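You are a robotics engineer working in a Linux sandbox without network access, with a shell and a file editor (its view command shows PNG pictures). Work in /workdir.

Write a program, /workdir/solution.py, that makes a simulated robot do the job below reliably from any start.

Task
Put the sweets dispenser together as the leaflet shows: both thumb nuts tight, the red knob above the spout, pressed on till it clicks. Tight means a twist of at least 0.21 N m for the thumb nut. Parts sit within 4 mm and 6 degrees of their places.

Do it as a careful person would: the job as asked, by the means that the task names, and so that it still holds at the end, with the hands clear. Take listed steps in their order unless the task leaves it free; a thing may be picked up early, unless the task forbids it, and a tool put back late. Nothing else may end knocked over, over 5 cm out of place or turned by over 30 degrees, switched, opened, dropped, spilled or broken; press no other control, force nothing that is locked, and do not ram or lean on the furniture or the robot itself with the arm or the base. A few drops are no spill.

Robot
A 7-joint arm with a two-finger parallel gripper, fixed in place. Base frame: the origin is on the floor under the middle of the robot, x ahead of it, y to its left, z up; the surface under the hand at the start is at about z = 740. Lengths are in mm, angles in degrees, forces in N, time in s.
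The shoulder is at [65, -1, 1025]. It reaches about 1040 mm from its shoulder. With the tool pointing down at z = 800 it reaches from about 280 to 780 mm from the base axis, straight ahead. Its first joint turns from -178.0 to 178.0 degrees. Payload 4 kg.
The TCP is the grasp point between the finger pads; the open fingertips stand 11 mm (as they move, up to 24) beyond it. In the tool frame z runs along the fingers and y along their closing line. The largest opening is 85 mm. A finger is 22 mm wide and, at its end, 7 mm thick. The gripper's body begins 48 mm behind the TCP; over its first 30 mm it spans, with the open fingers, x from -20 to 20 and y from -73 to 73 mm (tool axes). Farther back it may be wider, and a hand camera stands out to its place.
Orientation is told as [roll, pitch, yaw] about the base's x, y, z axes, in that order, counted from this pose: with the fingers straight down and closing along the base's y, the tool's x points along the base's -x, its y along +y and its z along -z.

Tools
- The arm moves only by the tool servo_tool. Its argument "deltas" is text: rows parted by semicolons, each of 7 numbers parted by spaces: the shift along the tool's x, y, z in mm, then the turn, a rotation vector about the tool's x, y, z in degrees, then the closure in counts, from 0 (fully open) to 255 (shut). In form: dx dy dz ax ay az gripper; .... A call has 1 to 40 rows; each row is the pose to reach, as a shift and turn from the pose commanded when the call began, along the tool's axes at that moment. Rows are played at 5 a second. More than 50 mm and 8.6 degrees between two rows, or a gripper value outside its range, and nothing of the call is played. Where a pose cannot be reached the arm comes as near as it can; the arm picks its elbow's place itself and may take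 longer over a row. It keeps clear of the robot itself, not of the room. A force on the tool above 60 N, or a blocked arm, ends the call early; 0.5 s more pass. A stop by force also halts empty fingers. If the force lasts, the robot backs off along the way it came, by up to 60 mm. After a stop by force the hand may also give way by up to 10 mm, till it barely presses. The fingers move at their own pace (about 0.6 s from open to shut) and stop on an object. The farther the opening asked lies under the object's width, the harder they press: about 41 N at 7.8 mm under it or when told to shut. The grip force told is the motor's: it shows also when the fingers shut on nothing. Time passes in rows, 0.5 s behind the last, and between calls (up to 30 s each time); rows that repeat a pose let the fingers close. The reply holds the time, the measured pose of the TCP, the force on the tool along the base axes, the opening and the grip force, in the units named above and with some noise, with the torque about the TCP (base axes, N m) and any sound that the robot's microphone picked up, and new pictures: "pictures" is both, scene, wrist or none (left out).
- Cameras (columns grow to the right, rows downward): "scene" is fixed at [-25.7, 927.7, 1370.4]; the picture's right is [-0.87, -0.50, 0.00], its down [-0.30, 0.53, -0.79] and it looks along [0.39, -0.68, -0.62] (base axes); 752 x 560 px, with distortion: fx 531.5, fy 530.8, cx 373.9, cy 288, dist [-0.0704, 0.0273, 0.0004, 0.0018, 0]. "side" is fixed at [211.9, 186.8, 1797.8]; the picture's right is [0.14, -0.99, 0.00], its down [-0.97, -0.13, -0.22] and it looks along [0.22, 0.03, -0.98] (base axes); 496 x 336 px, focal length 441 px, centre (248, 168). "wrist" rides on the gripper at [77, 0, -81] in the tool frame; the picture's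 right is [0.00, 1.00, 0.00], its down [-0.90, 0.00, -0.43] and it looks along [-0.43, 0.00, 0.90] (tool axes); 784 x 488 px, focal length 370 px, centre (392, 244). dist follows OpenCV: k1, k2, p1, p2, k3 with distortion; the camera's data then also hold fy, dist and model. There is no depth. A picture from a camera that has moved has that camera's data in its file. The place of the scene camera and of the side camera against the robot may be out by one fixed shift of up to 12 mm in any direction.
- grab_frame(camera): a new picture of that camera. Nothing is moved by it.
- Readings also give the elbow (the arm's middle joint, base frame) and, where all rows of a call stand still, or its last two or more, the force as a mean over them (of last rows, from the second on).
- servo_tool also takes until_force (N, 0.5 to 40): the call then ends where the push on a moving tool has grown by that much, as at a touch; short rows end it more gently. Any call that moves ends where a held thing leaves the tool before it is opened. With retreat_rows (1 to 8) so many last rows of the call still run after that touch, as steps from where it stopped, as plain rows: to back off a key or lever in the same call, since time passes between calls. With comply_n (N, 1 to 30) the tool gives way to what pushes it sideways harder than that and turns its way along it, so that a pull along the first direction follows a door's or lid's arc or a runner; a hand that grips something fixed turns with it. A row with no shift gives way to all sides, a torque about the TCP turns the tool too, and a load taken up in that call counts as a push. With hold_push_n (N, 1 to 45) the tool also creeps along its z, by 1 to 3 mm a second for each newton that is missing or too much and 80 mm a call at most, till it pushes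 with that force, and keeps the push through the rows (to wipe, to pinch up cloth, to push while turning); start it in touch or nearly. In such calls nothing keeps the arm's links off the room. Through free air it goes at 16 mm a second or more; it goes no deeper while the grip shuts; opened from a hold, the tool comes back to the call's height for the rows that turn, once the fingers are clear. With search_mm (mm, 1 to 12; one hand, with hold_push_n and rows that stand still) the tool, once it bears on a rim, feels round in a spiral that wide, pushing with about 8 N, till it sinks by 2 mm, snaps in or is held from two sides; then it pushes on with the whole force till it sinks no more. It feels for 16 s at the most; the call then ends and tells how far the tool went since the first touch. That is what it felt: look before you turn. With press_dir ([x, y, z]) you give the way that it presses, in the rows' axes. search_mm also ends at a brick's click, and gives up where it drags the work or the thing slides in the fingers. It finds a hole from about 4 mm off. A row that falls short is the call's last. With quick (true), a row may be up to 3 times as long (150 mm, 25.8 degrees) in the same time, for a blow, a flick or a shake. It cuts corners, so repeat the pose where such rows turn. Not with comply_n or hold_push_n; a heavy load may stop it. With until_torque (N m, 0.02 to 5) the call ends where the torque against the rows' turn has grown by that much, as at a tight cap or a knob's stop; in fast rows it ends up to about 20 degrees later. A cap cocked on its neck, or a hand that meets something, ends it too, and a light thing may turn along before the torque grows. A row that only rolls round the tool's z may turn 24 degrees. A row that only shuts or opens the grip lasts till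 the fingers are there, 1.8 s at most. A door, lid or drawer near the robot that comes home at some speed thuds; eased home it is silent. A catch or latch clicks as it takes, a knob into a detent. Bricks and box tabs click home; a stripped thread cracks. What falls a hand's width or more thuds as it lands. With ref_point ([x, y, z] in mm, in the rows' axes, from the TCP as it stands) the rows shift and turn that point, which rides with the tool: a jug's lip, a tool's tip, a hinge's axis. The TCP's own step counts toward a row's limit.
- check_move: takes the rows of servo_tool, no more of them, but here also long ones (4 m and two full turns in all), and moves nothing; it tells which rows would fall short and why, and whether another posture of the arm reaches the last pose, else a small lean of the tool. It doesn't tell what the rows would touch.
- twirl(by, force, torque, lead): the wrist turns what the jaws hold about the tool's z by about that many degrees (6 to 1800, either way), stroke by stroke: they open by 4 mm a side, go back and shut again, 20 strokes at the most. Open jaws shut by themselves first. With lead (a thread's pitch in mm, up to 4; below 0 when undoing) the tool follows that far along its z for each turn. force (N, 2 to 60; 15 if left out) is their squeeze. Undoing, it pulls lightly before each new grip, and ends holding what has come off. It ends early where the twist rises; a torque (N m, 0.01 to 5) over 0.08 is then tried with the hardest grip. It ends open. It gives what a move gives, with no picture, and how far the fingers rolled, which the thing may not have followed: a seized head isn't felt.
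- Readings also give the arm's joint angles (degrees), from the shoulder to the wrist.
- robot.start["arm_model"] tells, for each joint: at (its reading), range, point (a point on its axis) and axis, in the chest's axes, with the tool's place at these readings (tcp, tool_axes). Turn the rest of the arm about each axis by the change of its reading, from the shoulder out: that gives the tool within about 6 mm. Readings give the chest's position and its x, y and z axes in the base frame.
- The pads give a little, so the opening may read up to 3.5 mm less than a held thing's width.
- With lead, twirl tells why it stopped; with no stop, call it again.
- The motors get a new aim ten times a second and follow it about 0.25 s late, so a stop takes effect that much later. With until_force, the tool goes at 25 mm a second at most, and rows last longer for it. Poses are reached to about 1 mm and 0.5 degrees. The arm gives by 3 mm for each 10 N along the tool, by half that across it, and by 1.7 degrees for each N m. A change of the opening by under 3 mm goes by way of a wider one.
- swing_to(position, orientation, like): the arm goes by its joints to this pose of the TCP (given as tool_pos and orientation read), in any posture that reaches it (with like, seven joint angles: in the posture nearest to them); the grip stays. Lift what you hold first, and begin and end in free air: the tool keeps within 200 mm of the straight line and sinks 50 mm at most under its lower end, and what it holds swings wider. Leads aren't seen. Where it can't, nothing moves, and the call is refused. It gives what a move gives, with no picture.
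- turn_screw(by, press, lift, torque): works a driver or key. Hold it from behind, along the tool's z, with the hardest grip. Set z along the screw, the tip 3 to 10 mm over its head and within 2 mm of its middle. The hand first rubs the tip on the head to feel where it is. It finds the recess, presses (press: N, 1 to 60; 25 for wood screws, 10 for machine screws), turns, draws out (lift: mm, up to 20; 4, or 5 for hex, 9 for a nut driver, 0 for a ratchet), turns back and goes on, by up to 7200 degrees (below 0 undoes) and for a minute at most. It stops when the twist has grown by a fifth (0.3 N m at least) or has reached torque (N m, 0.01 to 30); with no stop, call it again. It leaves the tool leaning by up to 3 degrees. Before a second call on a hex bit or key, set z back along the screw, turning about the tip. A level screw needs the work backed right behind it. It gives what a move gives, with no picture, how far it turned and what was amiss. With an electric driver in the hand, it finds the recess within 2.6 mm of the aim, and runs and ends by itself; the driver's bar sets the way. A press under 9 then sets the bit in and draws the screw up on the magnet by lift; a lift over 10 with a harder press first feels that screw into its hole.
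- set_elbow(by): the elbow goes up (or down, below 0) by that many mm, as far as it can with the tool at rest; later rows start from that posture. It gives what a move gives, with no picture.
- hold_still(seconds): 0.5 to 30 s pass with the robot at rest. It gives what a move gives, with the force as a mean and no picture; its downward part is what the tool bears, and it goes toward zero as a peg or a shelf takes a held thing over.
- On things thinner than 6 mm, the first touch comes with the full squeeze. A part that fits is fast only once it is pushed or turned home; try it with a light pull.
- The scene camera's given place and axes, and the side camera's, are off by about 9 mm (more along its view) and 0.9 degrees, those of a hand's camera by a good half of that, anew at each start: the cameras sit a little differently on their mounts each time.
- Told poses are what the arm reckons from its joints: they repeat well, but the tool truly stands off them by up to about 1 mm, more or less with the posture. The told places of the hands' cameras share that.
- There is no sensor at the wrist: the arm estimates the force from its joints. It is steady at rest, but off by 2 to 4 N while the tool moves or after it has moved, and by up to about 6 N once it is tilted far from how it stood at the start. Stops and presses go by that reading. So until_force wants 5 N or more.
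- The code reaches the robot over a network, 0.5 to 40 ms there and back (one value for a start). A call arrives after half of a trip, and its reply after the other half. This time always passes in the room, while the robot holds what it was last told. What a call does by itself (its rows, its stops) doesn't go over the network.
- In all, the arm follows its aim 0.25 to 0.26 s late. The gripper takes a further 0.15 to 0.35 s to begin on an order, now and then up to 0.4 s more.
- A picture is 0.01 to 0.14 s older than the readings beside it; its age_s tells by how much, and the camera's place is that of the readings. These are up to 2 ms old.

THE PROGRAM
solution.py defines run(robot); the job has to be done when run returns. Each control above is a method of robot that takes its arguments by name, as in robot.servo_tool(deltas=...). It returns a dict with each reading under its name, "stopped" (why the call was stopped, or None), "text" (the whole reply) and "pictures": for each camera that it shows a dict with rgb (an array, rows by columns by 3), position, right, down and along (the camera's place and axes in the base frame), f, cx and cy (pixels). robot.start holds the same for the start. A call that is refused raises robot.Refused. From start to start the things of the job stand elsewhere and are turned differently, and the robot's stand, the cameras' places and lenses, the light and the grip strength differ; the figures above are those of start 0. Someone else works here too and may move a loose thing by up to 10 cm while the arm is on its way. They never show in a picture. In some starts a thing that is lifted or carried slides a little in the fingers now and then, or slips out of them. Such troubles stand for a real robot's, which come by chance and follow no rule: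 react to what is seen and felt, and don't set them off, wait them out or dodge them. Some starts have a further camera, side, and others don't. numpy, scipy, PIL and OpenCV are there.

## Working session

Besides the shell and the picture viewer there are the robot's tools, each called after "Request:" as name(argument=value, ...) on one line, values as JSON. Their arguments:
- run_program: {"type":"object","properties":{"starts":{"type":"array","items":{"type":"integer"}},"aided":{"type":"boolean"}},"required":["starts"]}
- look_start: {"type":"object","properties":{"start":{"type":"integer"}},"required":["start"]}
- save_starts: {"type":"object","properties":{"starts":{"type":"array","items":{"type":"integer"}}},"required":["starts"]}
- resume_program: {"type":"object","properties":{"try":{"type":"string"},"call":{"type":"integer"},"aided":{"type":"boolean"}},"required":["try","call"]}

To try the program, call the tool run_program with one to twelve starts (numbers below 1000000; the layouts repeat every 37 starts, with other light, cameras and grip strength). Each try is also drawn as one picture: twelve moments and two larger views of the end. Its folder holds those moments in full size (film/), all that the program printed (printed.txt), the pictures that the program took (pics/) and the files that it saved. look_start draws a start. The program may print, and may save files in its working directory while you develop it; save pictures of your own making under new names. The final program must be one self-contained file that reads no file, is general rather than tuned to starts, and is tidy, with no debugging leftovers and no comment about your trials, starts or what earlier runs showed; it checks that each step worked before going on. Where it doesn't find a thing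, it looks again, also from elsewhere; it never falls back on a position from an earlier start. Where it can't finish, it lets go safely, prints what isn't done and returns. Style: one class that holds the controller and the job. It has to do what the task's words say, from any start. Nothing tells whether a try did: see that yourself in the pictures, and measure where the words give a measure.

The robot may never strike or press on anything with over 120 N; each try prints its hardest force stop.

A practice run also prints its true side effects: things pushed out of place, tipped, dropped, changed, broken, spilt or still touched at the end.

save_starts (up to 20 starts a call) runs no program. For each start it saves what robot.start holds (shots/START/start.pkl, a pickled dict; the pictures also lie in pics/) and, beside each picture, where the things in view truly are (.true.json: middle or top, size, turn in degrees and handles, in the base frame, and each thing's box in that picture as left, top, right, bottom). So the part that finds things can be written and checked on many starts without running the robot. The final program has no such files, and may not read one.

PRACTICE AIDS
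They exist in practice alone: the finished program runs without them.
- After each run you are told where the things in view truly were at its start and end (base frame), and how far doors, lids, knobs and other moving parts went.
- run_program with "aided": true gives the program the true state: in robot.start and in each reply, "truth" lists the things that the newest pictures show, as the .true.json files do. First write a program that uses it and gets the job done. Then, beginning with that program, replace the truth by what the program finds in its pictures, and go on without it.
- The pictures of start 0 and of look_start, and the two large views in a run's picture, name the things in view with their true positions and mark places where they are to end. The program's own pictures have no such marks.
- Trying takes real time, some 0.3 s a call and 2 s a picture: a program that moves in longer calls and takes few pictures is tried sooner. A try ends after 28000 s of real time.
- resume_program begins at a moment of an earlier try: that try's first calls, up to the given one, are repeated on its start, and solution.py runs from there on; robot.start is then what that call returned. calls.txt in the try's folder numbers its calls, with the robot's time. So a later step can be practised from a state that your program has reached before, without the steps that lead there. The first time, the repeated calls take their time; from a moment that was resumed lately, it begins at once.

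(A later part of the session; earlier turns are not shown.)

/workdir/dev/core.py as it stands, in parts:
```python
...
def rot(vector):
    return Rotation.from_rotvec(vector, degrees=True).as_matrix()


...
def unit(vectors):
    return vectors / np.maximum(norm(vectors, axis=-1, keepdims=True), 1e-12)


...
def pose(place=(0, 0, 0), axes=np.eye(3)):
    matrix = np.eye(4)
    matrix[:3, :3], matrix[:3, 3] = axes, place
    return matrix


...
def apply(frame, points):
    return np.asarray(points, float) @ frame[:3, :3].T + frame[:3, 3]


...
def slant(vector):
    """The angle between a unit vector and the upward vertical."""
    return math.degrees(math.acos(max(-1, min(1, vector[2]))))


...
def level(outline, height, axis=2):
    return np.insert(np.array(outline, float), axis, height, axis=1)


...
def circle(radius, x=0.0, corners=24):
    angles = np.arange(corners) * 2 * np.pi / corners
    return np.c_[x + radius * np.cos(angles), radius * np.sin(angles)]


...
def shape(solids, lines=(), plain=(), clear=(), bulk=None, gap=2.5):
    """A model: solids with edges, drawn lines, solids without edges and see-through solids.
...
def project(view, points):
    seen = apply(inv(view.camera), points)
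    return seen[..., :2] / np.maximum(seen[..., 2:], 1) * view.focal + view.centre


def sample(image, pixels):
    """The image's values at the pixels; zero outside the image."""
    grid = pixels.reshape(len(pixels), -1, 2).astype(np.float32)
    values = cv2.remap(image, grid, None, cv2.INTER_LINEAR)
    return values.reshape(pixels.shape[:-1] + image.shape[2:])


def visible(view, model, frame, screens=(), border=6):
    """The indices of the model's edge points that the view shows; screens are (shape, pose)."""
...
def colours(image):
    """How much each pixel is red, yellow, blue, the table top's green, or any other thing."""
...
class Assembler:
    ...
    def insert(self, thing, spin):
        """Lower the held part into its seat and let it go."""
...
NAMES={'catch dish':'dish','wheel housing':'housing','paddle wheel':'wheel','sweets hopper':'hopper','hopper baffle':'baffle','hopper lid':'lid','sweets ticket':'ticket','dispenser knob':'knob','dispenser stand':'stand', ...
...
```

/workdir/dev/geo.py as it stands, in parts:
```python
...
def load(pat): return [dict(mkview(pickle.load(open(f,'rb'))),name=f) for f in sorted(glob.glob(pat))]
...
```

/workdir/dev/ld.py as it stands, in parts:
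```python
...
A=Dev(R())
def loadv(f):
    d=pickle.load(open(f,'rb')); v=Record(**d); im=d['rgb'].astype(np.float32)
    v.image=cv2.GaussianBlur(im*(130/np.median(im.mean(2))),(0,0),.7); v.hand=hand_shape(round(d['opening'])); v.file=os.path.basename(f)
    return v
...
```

```bash
cd /workdir/dev; cat > t29.py <<'E'
from ld import *
def facing(v,f,p,n): return unit(v.camera[:3,3]-apply(f,p))@f[:3,:3]@n
def dish(f,V):
    o=[]
    for v in V:
        if facing(v,f,20*Z,Z)>.3:
            sharp=cv2.dilate(np.abs(cv2.Laplacian(v.image.mean(2),cv2.CV_32F)),np.ones((5,5),np.uint8))
            m=A.things['dish'].shape; i=visible(v,m,f,[(v.hand,v.tool)]); P=m.points[i]; P=P[P[:,2]>21]
            if len(P)>20: o.append(np.percentile(sample(sharp,project(v,apply(f,P))),20))
    return np.round(o).astype(int)
def knob(f,V):
    return np.round([sample(v.colours['red'],project(v,apply(f,level(circle(2,corners=6),0)))).mean() for v in V if facing(v,f,0*Z,-Z)>.3],1)
def ticket(f,V):
    return np.round([sample(v.colours['red'],project(v,apply(f,np.linspace([-28,0,45],[28,0,45],15)))).mean() for v in V],1)
for name in sys.argv[1:]:
  for g in sorted(glob.glob('/workdir/runs/0[45]*/v*_place_again_%s.pkl'%name)):
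    d=os.path.dirname(g); n=int(os.path.basename(g)[1:4]); fs=[]
    if '050' in d: continue
    while len(fs)<7 and os.path.exists(d+'/v%03d_over.pkl'%(n-1-len(fs))): fs.insert(0,d+'/v%03d_over.pkl'%(n-1-len(fs)))
    if len(fs)<5 or n<16: continue
    p=pickle.load(open(g,'rb')); f=p['old']; th=A.things[name]; t=[t for t in p['truth'] if NAMES[t['name']]==name]
    if not t or norm(apply(f,th.shape.middle)-t[0]['centre'])>10 or name=='ticket' and t[0]['tilt']<45: continue
    V=[loadv(x) for x in fs]
    if name!='dish':
        for v in V: v.colours=colours(v.image)
    h=f@pose(2*th.shape.middle*Z,rot(180*Y)); fn=globals()[name]
    print(d[-11:],n,'true',t[0]['tilt'],'found %.0f'%slant(f[:3,2]),fn(f,V),'flipped',fn(h,V),flush=True)
E
time OMP_NUM_THREADS=1 timeout 500 python3 t29.py dish knob; OMP_NUM_THREADS=1 timeout 60 python3 t29.py ticket | head -12
```

```text
043_start24 18 true 0 found 0 [ 6  4  3  7  4 68 45] flipped []
/048_start1 84 true 0 found 0 [94 39 89 77 93 27 49] flipped []
048_start17 24 true 0 found 0 [60 23 28 30 22 17 12] flipped []
/048_start2 25 true 0 found 0 [42 22 31 22 27 10 13] flipped []
/048_start5 28 true 0 found 0 [44 18 18 24 24 20 27] flipped []
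/048_start6 28 true 0 found 0 [75 27 49 31 44 22 24] flipped []
/052_start1 25 true 0 found 0 [98 43 74 69 88 24 32] flipped []
/052_start1 35 true 0 found 0 [ 93  40 103  69 130  32  42] flipped []
/052_start1 45 true 0 found 0 [ 99  39  82  71 123  33  40] flipped []
/052_start1 54 true 0 found 0 [ 76  36  65  75 144  31  43] flipped []
052_start11 24 true 90 found 90 [13] flipped [4 4 5]
052_start11 34 true 0 found 0 [53 24 59 54 64 19 19] flipped []
052_start11 44 true 0 found 0 [60 19 66 56 47 19 20] flipped []
052_start11 54 true 0 found 0 [54 14 60 55 47 17 20] flipped []
052_start17 24 true 0 found 0 [64 22 33 26 24 18 15] flipped []
/052_start2 29 true 0 found 179 [] flipped [25 16 39 15 17 10 13]
/052_start2 39 true 90 found 90 [10] flipped [3 3]
/052_start2 49 true 180 found 178 [] flipped [12 17  4  5  7  9]
/052_start2 59 true 0 found 0 [26 15 39 26 32 14 17] flipped []
/052_start2 69 true 0 found 0 [43 14 41 22 35 13 17] flipped []
/053_start7 25 true 0 found 0 [47 41 62 30 51 28 21] flipped []
043_start26 124 true 0 found 2 [] flipped [1. 1. 1. 1. 1. 1. 1.]
/043_start8 95 true 0 found 0 [] flipped [1. 1. 1. 1. 1. 1.]
/048_start5 181 true 0 found 2 [] flipped [1. 1. 1. 1. 1. 1. 1.]
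/048_start6 141 true 0 found 1 [] flipped [1. 1. 1. 1. 1.]
053_start18 108 true 0 found 1 [] flipped [1. 1. 1. 1. 1. 1. 1.]
053_start18 118 true 0 found 2 [] flipped [1. 1. 1. 1. 1. 1. 1.]
053_start18 127 true 87 found 88 [1.  0.9] flipped [1.]
053_start27 113 true 87 found 85 [1. 0.] flipped [1.]
053_start27 123 true 0 found 2 [] flipped [1. 1. 1. 1. 1. 1. 1.]
053_start27 133 true 90 found 91 [0.] flipped [1.]
053_start27 143 true 0 found 2 [] flipped [1. 1. 1. 1. 1. 1. 1.]
053_start33 159 true 0 found 2 [] flipped [1. 1. 1. 1. 1. 1. 1.]
/053_start7 153 true 0 found 2 [] flipped [1. 1. 1. 1. 1. 1. 1.]
/053_start7 162 true 180 found 2 [] flipped [0.7 0.  0.  0.  0.  0.1]
/053_start7 213 true 90 found 88 [0.4 0. ] flipped [1.]
051_start12 49 true 90 found 90 [1. 1. 1. 1. 1.] flipped [0. 0. 0. 0. 0.]
051_start12 57 true 90 found 90 [0.9 1.  1.  1.  1. ] flipped [0. 0. 0. 0. 0.]
051_start12 137 true 90 found 90 [0.1 0.4 1.  0.1 0.9 1.  0. ] flipped [0. 0. 0. 0. 0. 0. 0.]
051_start12 147 true 90 found 89 [0.8 1.  1.  1.  0.8 1.  1. ] flipped [0. 0. 0. 0. 0. 0. 0.]
051_start12 157 true 90 found 90 [0.8 1.  1.  1.  0.9 1.  0.9] flipped [0. 0. 0. 0. 0. 0. 0.]
051_start12 167 true 90 found 90 [0.9 1.  1.  1.  0.9 1.  1. ] flipped [0. 0. 0. 0. 0. 0. 0.]
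051_start12 176 true 90 found 89 [0.7 1.  1.  1.  1.  1. ] flipped [0. 0. 0. 0. 0. 0.]
051_start20 46 true 90 found 89 [1.  0.9 0.9 0.9 0.9 0.9 1. ] flipped [0. 0. 0. 0. 0. 0. 0.]
051_start20 56 true 90 found 89 [0.8 1.  0.9 0.9 0.9 0.9 1. ] flipped [0. 0. 0. 0. 0. 0. 0.]
051_start20 65 true 94 found 92 [0.8 1.  1.  0.9 1.  1. ] flipped [0. 0. 0. 0. 0. 0.]
051_start20 75 true 90 found 90 [0.5 1.  0.9 0.9 0.9 0.9 1. ] flipped [0. 0. 0. 0. 0. 0. 0.]
051_start20 85 true 90 found 90 [0.8 1.  0.9 0.9 0.9 1.  1. ] flipped [0. 0. 0. 0. 0. 0. 0.]
real	0m13.824s
user	0m13.274s
sys	0m0.369s
Traceback (most recent call last):
  File "/workdir/dev/t29.py", line 27, in <module>
    print(d[-11:],n,'true',t[0]['tilt'],'found %.0f'%slant(f[:3,2]),fn(f,V),'flipped',fn(h,V),flush=True)
    ~~~~~^^^^^^^^^^^^^^^^^^^^^^^^^^^^^^^^^^^^^^^^^^^^^^^^^^^^^^^^^^^^^^^^^^^^^^^^^^^^^^^^^^^^^^^^^^^^^^^^
BrokenPipeError: [Errno 32] Broken pipe
Exception ignored on flushing sys.stdout:
BrokenPipeError: [Errno 32] Broken pipe
```

```bash
cd /workdir/dev; wc -l src/*.py; cat build.py; cat ed.py
```

```text
  342 src/p1.py
   98 src/p1b.py
  160 src/p2.py
  311 src/p3.py
   86 src/p4.py
  199 src/p4b.py
  249 src/p5.py
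  182 src/p6.py
 1627 total
import sys,glob,pickle,zlib,base64
# build.py [main.py [mark.pkl]]
src=''.join(open(f).read() for f in sorted(glob.glob('/workdir/dev/src/p*.py')))
open('/workdir/dev/core.py','w').write(src+open('/workdir/dev/harness.py').read())
if len(sys.argv)>1 and sys.argv[1]=='final': open('/workdir/solution.py','w').write(src)
elif len(sys.argv)>1:
    st='None'
    if len(sys.argv)>2:
        raw=open(sys.argv[2],'rb').read(); st=repr(base64.b64encode(zlib.compress(raw)).decode()); print('resume call',pickle.loads(raw)['n'])
    open('/workdir/solution.py','w').write(src+open('/workdir/dev/harness.py').read()+'\nSTATE='+st+'\n'+open(sys.argv[1]).read())
def sub(p,old,new):
    p='/workdir/dev/src/%s.py'%p if '.' not in p else p
    s=open(p).read(); assert s.count(old)>=1,(p,old); open(p,'w').write(s.replace(old,new))
def cut(p,a,b,new):
    p='/workdir/dev/src/%s.py'%p if '.' not in p else p
    s=open(p).read(); i=s.index(a); j=s.index(b,i) if b else len(s); open(p,'w').write(s[:i]+new+s[j:])
```

```bash
cd /workdir/dev; cat src/p1.py src/p1b.py
```

```text
"""Put the sweets dispenser together with a 7-joint arm and its wrist camera.

Every part has a model of convex solids.  The models' edges are fitted to the
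pictures to find the parts, on the table and in the fingers; their solids keep
the hand clear of things.  Lengths are in mm and angles in degrees; a pose is a
4 x 4 matrix.
"""
import math
from contextlib import suppress
from functools import lru_cache
from itertools import product
from operator import itemgetter
from types import SimpleNamespace as Record

import cv2
import numpy as np
from numpy.linalg import inv, norm
from scipy.spatial import ConvexHull
from scipy.spatial.transform import Rotation

X, Y, Z = np.eye(3)
DOWN = np.diag([-1.0, 1.0, -1.0])       # the tool's axes at orientation [0, 0, 0]
TABLE = 740.0
MAST = np.array([-55.0, 175.0])         # where the mast on the robot's own pedestal stands
REACH = 1300                            # how far from the base the table is charted
OPEN = 85.2                             # the largest opening of the fingers
STROKE = 33.0                           # how far the hand can roll either way beside the hopper
SNUG = 0.14                             # the twist in N m that tells that a nut bears on the hopper
TIGHT = 0.24                            # the twist that proves it tight, if the fingers can give it
FIRM = 0.38                             # the twist to which the nuts are tightened
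LEANING = np.array([[1, 0, 0, 0], [0, 0.9962, -0.0872, 0],     # the ticket's pose in its rest
                    [0, 0.0872, 0.9962, 5], [0, 0, 0, 1]])
WIDE = (12, 8, 6, 4, 3, 2, 2)           # how far edges are looked for, in pixels, round by round
NARROW = (6, 4, 3, 2, 2)
SURVEYS = ((600, 25), (500, 10), (700, 30), (600, 15))  # radii and tilts for looking along the table
CAMERA = np.array([[0, -0.9031, -0.4295, 77],   # the wrist camera's pose in the tool frame
                   [1, 0, 0, 0], [0, -0.4295, 0.9031, -81], [0, 0, 0, 1]])

first = itemgetter(0)


# ---------------------------------------------------------------- poses

def rot(vector):
    return Rotation.from_rotvec(vector, degrees=True).as_matrix()


def rotvec(matrix):
    return Rotation.from_matrix(matrix).as_rotvec(degrees=True)


def unit(vectors):
    return vectors / np.maximum(norm(vectors, axis=-1, keepdims=True), 1e-12)


def wrap(angle, period=360):
    return (angle + period / 2) % period - period / 2


def pose(place=(0, 0, 0), axes=np.eye(3)):
    matrix = np.eye(4)
    matrix[:3, :3], matrix[:3, 3] = axes, place
    return matrix


def turn(vector):
    return pose(axes=rot(vector))


def shifted(frame, shift, vector=(0, 0, 0)):
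    """The pose moved, and turned about its own origin, along the outer axes."""
    return pose(frame[:3, 3] + shift, rot(vector) @ frame[:3, :3])


def apply(frame, points):
    return np.asarray(points, float) @ frame[:3, :3].T + frame[:3, 3]


def apart(a, b):
    """The distance and the angle between two poses."""
    return norm(a[:3, 3] - b[:3, 3]), norm(rotvec(a[:3, :3].T @ b[:3, :3]))


def between(a, b, step=40.0, angle=7.0):
    """Evenly spaced poses on the straight way from a to b, without a."""
    shift, vector = b[:3, 3] - a[:3, 3], rotvec(b[:3, :3] @ a[:3, :3].T)
    count = max(1, math.ceil(max(norm(shift) / step, norm(vector) / angle)))
    return [shifted(a, shift * i / count, vector * i / count) for i in range(1, count + 1)]


def bearing(vector):
    return math.degrees(math.atan2(vector[1], vector[0]))


def slant(vector):
    """The angle between a unit vector and the upward vertical."""
    return math.degrees(math.acos(max(-1, min(1, vector[2]))))


def lean_and_yaw(tool):
    """Split the tool's orientation into a yaw with the fingers down, followed by a lean."""
    axis = np.cross(-Z, tool[:3, 2])
    lean = unit(axis) * math.degrees(math.atan2(norm(axis), -tool[2, 2]))
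    return lean, bearing((rot(-lean) @ tool[:3, :3] @ DOWN)[:, 0])


def connect(start, last, limits, advance, chance):
    """The corners of a way from start to last, found by growing a random tree from either end.

    advance(a, b) tells how far the straight line from a to b is free.  Gives [] if there is none.
    """
    trees, aim = ([[start]], [[last]]), last    # a tree holds the ways from its root
    for count in range(400):
        for tree in trees[::(-1) ** count]:
            way = min(tree, key=lambda way: norm(way[-1] - aim))
            aim = advance(way[-1], aim)
            tree.append(way + [aim])
        if np.allclose(trees[0][-1][-1], trees[1][-1][-1]):
            return trees[0][-1] + trees[1][-1][-2::-1]
        aim = start + chance.random() * (last - start) + chance.normal(0, 10 + count / 8, len(last))
        aim = np.clip(aim, *limits.T)
    return []


# ---------------------------------------------------------------- solids

def box(x0, x1, y0, y1, z0, z1):
    return np.array(list(product((x0, x1), (y0, y1), (z0, z1))), float)


def level(outline, height, axis=2):
    return np.insert(np.array(outline, float), axis, height, axis=1)


def prism(outline, low, high, axis=2):
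    return np.vstack([level(outline, low, axis), level(outline, high, axis)])


def circle(radius, x=0.0, corners=24):
    angles = np.arange(corners) * 2 * np.pi / corners
    return np.c_[x + radius * np.cos(angles), radius * np.sin(angles)]


def rectangle(x, y):
    return np.array([[-x, -y], [x, -y], [x, y], [-x, y]], float)


def rounded(x, y, radius):
    arc = circle(radius)[:7] + [x - radius, y - radius]
    return np.vstack([arc, arc[::-1] * [-1, 1], -arc, arc[::-1] * [1, -1]])


def mirrored(*solids, axis=0):
    return [s * np.where(np.arange(3) == axis, sign, 1) for s in solids for sign in (1, -1)]


def walls(x, y, thickness, low, high):
    return (mirrored(box(x - thickness, x, -y, y, low, high))
            + mirrored(box(-x, x, y - thickness, y, low, high), axis=1))


def body(solids):
    """The face planes of convex solids, and where each solid's planes begin."""
    planes = [np.unique(ConvexHull(s).equations.round(5), axis=0) for s in solids]
    return np.vstack(planes), np.cumsum([0] + [len(p) for p in planes[:-1]])


def outside(solid_body, points):
    """How far the points lie outside the body at least; below zero they are inside."""
    planes, starts = solid_body
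    return np.maximum.reduceat(points @ planes[:, :3].T + planes[:, 3], starts, axis=1).min(1)


def hidden(solid_body, points, eye):
    """Which points the body hides from the eye."""
    planes, starts = solid_body
    a, b = points @ planes[:, :3].T + planes[:, 3], planes[:, :3] @ eye + planes[:, 3]
    cut = a / np.where(np.abs(a - b) < 1e-9, 1e-9, a - b)
    enter = np.maximum.reduceat(np.where(a > 0, np.where(b > 0, 2, cut), 0), starts, axis=1)
    leave = np.minimum.reduceat(np.where((a <= 0) & (b > 0), cut, 1), starts, axis=1)
    return (enter < leave).any(1)


def dotted(a, b, gap, *more):
    """Rows of a point and the direction along the line from a to b, each followed by more."""
    count = max(1, round(norm(b - a) / gap))
    return [np.r_[(a + (b - a) * (i + 0.5) / count, unit(b - a)) + more] for i in range(count)]


def edge_rows(solids, gap):
    """Points along the solids' edges, with the direction and the two faces' normals."""
    rows = []
    for solid in solids:
        hull = ConvexHull(solid)
        for face, side in product(range(len(hull.simplices)), range(3)):
            other = hull.neighbors[face, side]
            normals = hull.equations[face, :3], hull.equations[other, :3]
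            if other > face and normals[0] @ normals[1] < 0.9999:
                rows += dotted(*solid[np.delete(hull.simplices[face], side)], gap, *normals)
    return np.array(rows)


def shape(solids, lines=(), plain=(), clear=(), bulk=None, gap=2.5):
    """A model: solids with edges, drawn lines, solids without edges and see-through solids.

    The hand keeps clear of all these solids or, if it is given, of the bulk.
    """
    opaque, whole = body([*solids, *plain]), bulk or [*solids, *plain, *clear]
    rows = edge_rows(solids, gap)
    rows = rows[np.sort(np.unique(rows[:, :3].round(1), axis=0, return_index=True)[1])]
    points, along, left, right = np.split(rows, 4, axis=1)
    angles = (np.arange(24)[:, None, None] + 0.37) * np.pi / 12
    ring = np.cos(angles) * left + np.sin(angles) * np.cross(along, left)
    free = np.array([outside(opaque, points + 0.2 * ray) > 1e-3 for ray in ring])
    smooth = (left * right).sum(1) > 0.93       # such an edge shows only as an outline
    rows = np.c_[points, along, unit((ring * free[..., None]).sum(0)),
                 rows[:, 6:] * smooth[:, None]]
    rows = list(rows[free.any(0) & (smooth | (np.abs(free.sum(0) - 12) > 1))])
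    for line in lines:
        for a, b in zip(line, np.roll(line, 1, 0)):
            rows += dotted(a, b, gap, Z if a[2] > 1 else -Z, np.zeros(6))
    points, along, out, left, right = np.split(np.array(rows), 5, axis=1)
    rim = np.vstack([edge_rows(whole, 3 * gap)[:, :3], *whole])
    rim = rim[np.unique((rim / 3).round(), axis=0, return_index=True)[1]]
    middle = (rim.min(0) + rim.max(0)) / 2
    return Record(points=points, along=along, out=out, left=left, right=right, opaque=opaque,
                  solids=[*solids, *plain], whole=body(whole), rim=rim, middle=middle,
                  radius=norm(rim - middle, axis=1).max())


def room(shape_a, pose_a, shape_b, pose_b):
    """How much room there is between two posed shapes at least."""
    frame = inv(pose_b) @ pose_a
    rough = outside(shape_b.whole, apply(frame, [shape_a.middle]))[0] - shape_a.radius
    if rough > 60:
        return rough
    return min(outside(shape_b.whole, apply(frame, shape_a.rim)).min(),
               outside(shape_a.whole, apply(inv(frame), shape_b.rim)).min())


# ---------------------------------------------------------------- the hand and the things

def fingertip(opening):
    """How far the fingertips stand beyond the TCP."""
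    return math.sqrt(57.5 ** 2 - (37 - (OPEN - opening) / 2) ** 2) - 33.5


@lru_cache(maxsize=None)
def hand_shape(opening):
    """The gripper with its camera and the wrist, in the tool frame."""
    y, tip, share = opening / 2, fingertip(opening), opening / OPEN
    knuckle = -64 - 24 * share
    pad = box(-11, 11, y, y + 7.5, tip - 38, tip)
    back = box(-8, 8, y + 7, y + 14.5, tip - 38, tip - 4)
    finger = np.vstack([box(-12, 12, y + 6, y + 16, tip - 40, tip - 32),
                        box(-14, 14, y + 16, y + 31, tip - 58, tip - 46)])
    links = np.vstack([box(-19.5, 19.5, y + 18, y + 31, tip - 58, tip - 45),
                       box(-19.5, 19.5, 7, 63 + 10 * share, knuckle - 7, knuckle + 7),
                       box(-19.5, 19.5, 7, 37, -95, -70)])
    mounts = [box(62, 102, -20, 20, -115, -75), box(30, 85, -47, 47, -160, -110),
              box(-62, -30, -18, 18, -125, -81)]
    wrist = [prism(circle(38, corners=12), -140, -78), prism(circle(49, corners=12), -360, -140)]
    return shape(mirrored(pad, axis=1), plain=mirrored(back, finger, links, axis=1),
                 clear=mounts + wrist, gap=4)


def stand_shape():
    """Origin on the table under the pocket, x along the posts, the spout towards -y."""
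    return shape([box(-40, 40, -40, 40, 10.2, 70), *walls(40, 40, 8.5, 70, 78.9),
                  *[w - 98 * Y for w in walls(49.9, 30.4, 3.3, 10.2, 15.7)],
                  *mirrored(prism(circle(7.9, 97), 10.2, 123.3),
                            prism(circle(2.9, 97), 123.3, 134.2))],
                 lines=[level(rectangle(20, 20), 70), level(rectangle(113.2, 86.8) - [0, 43.8], 10.2)],
                 plain=[box(-115, 115, -132.5, 44.5, 0, 10.2), box(-22, 22, -71, -38, 38, 60)])


def dish_shape():
    return shape([prism(rounded(44.7, 25.2, 9.2), 2.7, 21.2)],
                 lines=[level(rounded(43.5, 24, 8), 21.2)], plain=[box(-40, 40, -21, 21, 0, 3)],
                 bulk=[*walls(45, 25.5, 2, 0, 21.2), box(-45, 45, -25.5, 25.5, 0, 2.5)])


def housing_shape():
    """The slots for the wheel's shaft are in the walls at +y and -y."""
    side = prism([[25, 0], [29, 0], [29, 53], [27, 53], [25, 49.8]], -29, 29, 1)
    cheek = prism([[4.5, 0], [25, 0], [25, 53], [7.8, 53], [4.5, 46.7]], 25, 29, 1)
    sill = box(-5.5, 5.5, 25, 29, 0, 25.5)
    return shape(mirrored(side, *mirrored(cheek, axis=1)) + mirrored(sill, axis=1), gap=2)


def wheel_shape():
    """Origin amid the paddles, one of them upright, the long end of the shaft towards -y."""
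    half = np.array([[21, -20.5], [21, 20.5], [18, 23.5], [-18, 23.5]])
    blade = prism(np.vstack([half, -half]), -1.55, 1.55)
    shaft = np.vstack([prism(circle(4), -50.2, 33, 1), prism(circle(2.5), -52.2, -50.2, 1)])
    return shape([blade @ rot(angle * Y) for angle in (30, 90, 150)] + [shaft], gap=1.5)


def hopper_shape():
    return shape(walls(29, 29, 3, 0, 12)
                 + mirrored(box(29, 109.9, -20, 20, 0, 4.8), box(43, 52, -12, 12, 40, 45)),
                 lines=[*mirrored(level(circle(3.75, 97, 16), 4.8)),
                        level(rectangle(54.8, 28.7), 114), level(rectangle(52.5, 26.4), 114)],
                 clear=[box(-55, 55, -29, 29, 12, 39), *walls(55, 29, 2.5, 39, 114.6)])


def baffle_shape():
    roof = prism([[-20, 0], [20, 0], [20, 2.6], [0, 16], [-20, 2.6]], -24.5, 24.5, 1)
    return shape([roof, box(-50.5, 50.5, -5, 5, 0, 6), prism(circle(3.7), 5, 39.5),
                  box(-6.6, 6.6, -11.6, 11.6, 38.5, 59.7)], gap=2)


def lid_shape():
    return shape([box(-56.7, 56.7, -30.6, 30.6, 9, 11.7), *walls(41, 7.2, 3.5, 11.7, 27.9)],
                 plain=[box(-51, 51, -25, 25, 0, 9)], gap=2)


def nut_shape():
    return shape([prism(circle(13), 3.3, 14.8), prism(circle(10), 0, 3.3)],
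                 lines=[level(circle(3.1, corners=12), z) for z in (0, 14.8)],
                 bulk=[prism(circle(13), 0, 14.8)])


def knob_shape():
    """The bore opens at z = 0."""
    return shape([prism(circle(16.4), 0.2, 23.4)], lines=[level(circle(4.2), 0.2)])


def ticket_shape():
    return shape([box(-35, 35, -1.55, 1.55, 0, 50)], gap=1.5)


def rest_shape(*ticket):
    blocks = mirrored(box(-30, 30, 2.5, 18, 0, 16), axis=1)
    return shape([*blocks, *ticket], bulk=blocks, gap=1.5)


def easel_shape():
    """The leaflet leans back towards +y."""
    board = prism([[-96.5, 0], [-94, 0], [96.5, 262], [96.5, 265]], -210, 210, 0)
    base = box(-210, 210, -96.5, 96.5, 0, 2)
    return shape([board], plain=[base], bulk=[np.vstack([board, base])], gap=8)


def pinch(centre, axis, width, opening, depths, cost=0, leans=range(0, 360, 15), shut=0):
    """Grips from all round whose pads close along the axis, the tips so deep beyond the centre.

    The fingers come with the opening, and are then told to close to shut.
    """
    grips = []
    for side, lean, depth in product((1, -1), leans, depths):
        ahead = rot(lean * axis) @ (-Z if axis[1] else np.cross(Y, axis))
        tool = pose(centre + ahead * (depth - fingertip(width)),
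                    np.c_[np.cross(side * axis, ahead), side * axis, ahead])
        grips.append(Record(tool=tool, width=width, opening=opening, shut=shut,
                            cost=cost + 4 * (depths[0] - depth)))
    return grips


def resting_poses(model, turns):
    """The different ways in which a model can lie on the table, the steadiest first."""
    planes = np.unique(ConvexHull(model.rim).equations.round(4), axis=0)
    centre = np.average([s.mean(0) for s in model.solids], 0,
                        [ConvexHull(s).volume for s in model.solids])
    heights = -(planes @ [*centre, 1])
    found = []
    for height, plane in sorted(zip(heights, planes), key=first):
        up = -plane[:3]
        if ((planes @ [*(centre - height * up), 1]).max() < 0.05
                and all(f[2, :3] @ spin[:3, :3] @ up < 0.96 for f in found for spin in turns)):
            side = unit(np.cross(Y if abs(up[1]) < 0.9 else Z, up))
            found.append(pose((TABLE - plane[3]) * Z, np.array([side, np.cross(up, side), up])))
    return found


def tilt_of(thing, frame):
    """How far a thing is from standing upright; the wheel and the ticket can only lie."""
    pitch = abs(slant(frame[:3, 1]) - 90)
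    return {'wheel': pitch, 'ticket': 90 - pitch}.get(thing.name, slant(frame[:3, 2]))


def mismatch(thing, a, b):
    """The distance and the angle between two poses of a thing, as far as its shape tells."""
    middle = pose(thing.shape.middle)
    return min((apart(a @ spin @ middle, b @ middle) for spin in thing.turns), key=lambda gap: gap[1])


def catalogue():
    """The things, the parts among them in the leaflet's order.

    turns leave a thing's shape as it is; seat is a part's place in the stand's frame, way_in the
    length of its last straight way there, and base the thing that receives it.
    """
    def thing(name, model, colour, turns=180 * Z, seat=np.eye(4), way_in=0, base='stand', grips=()):
        grips = [g for g in grips
                 if all(room(hand_shape(g.opening), g.tool @ pose(-back * Z), model, np.eye(4)) > 1.5
                        for back in (0, 15, 40))]
        turns = [turn(i * turns) for i in range(round(360 / norm(turns)))]
        rests = resting_poses(model, turns)[:1 if name == 'ticket' else None]
        usual = rests[0] if name == 'wheel' else pose(TABLE * Z)
        return name, Record(name=name, shape=model, colour=colour, turns=turns, seat=seat,
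                            way_in=way_in, base=base, grips=grips, rests=rests, usual=usual,
                            pose=None, fell=False, regrips=0, done=False)

    nut_grips, aslant = pinch(9.5 * Z, Y, 27.5, 46, (4.5, 1, -2)), rot(30 * Y) @ X
    return dict([
        thing('stand', stand_shape(), 'any', 360 * Z),
        thing('leaflet', easel_shape(), 'any', 360 * Z),
        thing('rest', rest_shape(), 'any'),
        thing('rest with ticket', rest_shape(apply(LEANING, ticket_shape().solids[0])), 'any', 360 * Z),
        thing('dish', dish_shape(), 'any', seat=pose([0, -98, 10.2]), way_in=6,
              grips=pinch([0, -24.5, 15], Y, 2, 22, (7, 3, -1))
              + pinch([44, 0, 15], X, 2, 22, (7, 3, -1), 40) + pinch(12 * Z, Y, 51, 70, (6, 0), 60)
              + pinch([0, -16, 10.6], Z, 21, 42, (6, 0), 90)),
        thing('housing', housing_shape(), 'any', seat=pose(70 * Z), way_in=9,
              grips=pinch(36 * Z, X, 58, 78, (12, 4)) + pinch(36 * Z, Y, 58, 78, (12, 4), 10)),
        thing('wheel', wheel_shape(), 'blue', 60 * Y, pose(99.5 * Z), 45, 'housing',
              pinch(16 * Z, X, 3, 11, (4.5, 2, 0)) + pinch(-43 * Y, aslant, 8, 28, (7, 4), 70)
              + pinch(0 * Z, aslant, 42, 60, (8, 4), 70)),
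        thing('hopper', hopper_shape(), 'red', seat=pose(123.3 * Z), way_in=12,
              grips=pinch(100 * Z, Y, 58, 80, (15, 8))
              + pinch([53.7, 0, 104], X, 2.5, 24, (16, 8, 0), 60)
              + pinch(6 * Z, Y, 58, 80, (3,), 90) + pinch([75, 0, 2.4], Z, 4.8, 24, (0, -5), 90)),
        thing('left nut', nut_shape(), 'yellow', 30 * Z, pose([-97, 0, 128.1]), 7, grips=nut_grips),
        thing('right nut', nut_shape(), 'yellow', 30 * Z, pose([97, 0, 128.1], rot(180 * Z)), 7,
              grips=nut_grips),
        thing('knob', knob_shape(), 'red', 30 * Z, pose([0, -35, 99.5], rot(90 * X)), 19, 'wheel',
              pinch(13 * Z, Y, 33, 52, (9, 5, 1))),
        thing('baffle', baffle_shape(), 'yellow', seat=pose(168.3 * Z), way_in=71, base='hopper',
              grips=pinch(50 * Z, X, 13.4, 34, (10, 5, 0)) + pinch(50 * Z, Y, 23.8, 40, (10, 5, 0), 30)
              + pinch(8 * Z, Y, 49, 68, (5, 0), 80)
              + pinch([34, 0, 3], Y, 10, 28, (3, 0), 90) + pinch([34, 0, 3], Z, 6, 24, (5,), 90)),
        thing('lid', lid_shape(), 'red', seat=pose(230.3 * Z), way_in=9, base='hopper',
              grips=pinch(21 * Z, Y, 14.6, 36, (7, 3, -1)) + pinch(10 * Z, Y, 61.5, 80, (8, 3), 80)
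              + pinch([0, -20, 6], Z, 11.7, 28, (8, 3), 90)),
        thing('ticket', ticket_shape(), 'any', seat=pose(242.3 * Z), way_in=17, base='lid',
              grips=pinch(38 * Z, Y, 3, 26, (11, 6, 0))
              + pinch(24 * Z, X, 70, 85, (-4.6,), 90, leans=(60, 120), shut=67.5)
              + pinch(24 * Z, X, 70, 85, (1.7,), 90, leans=(90,), shut=67.5)
              + pinch(25 * Z, Z, 50, 70, (1.7,), 90, leans=(90,), shut=47.5))])
```

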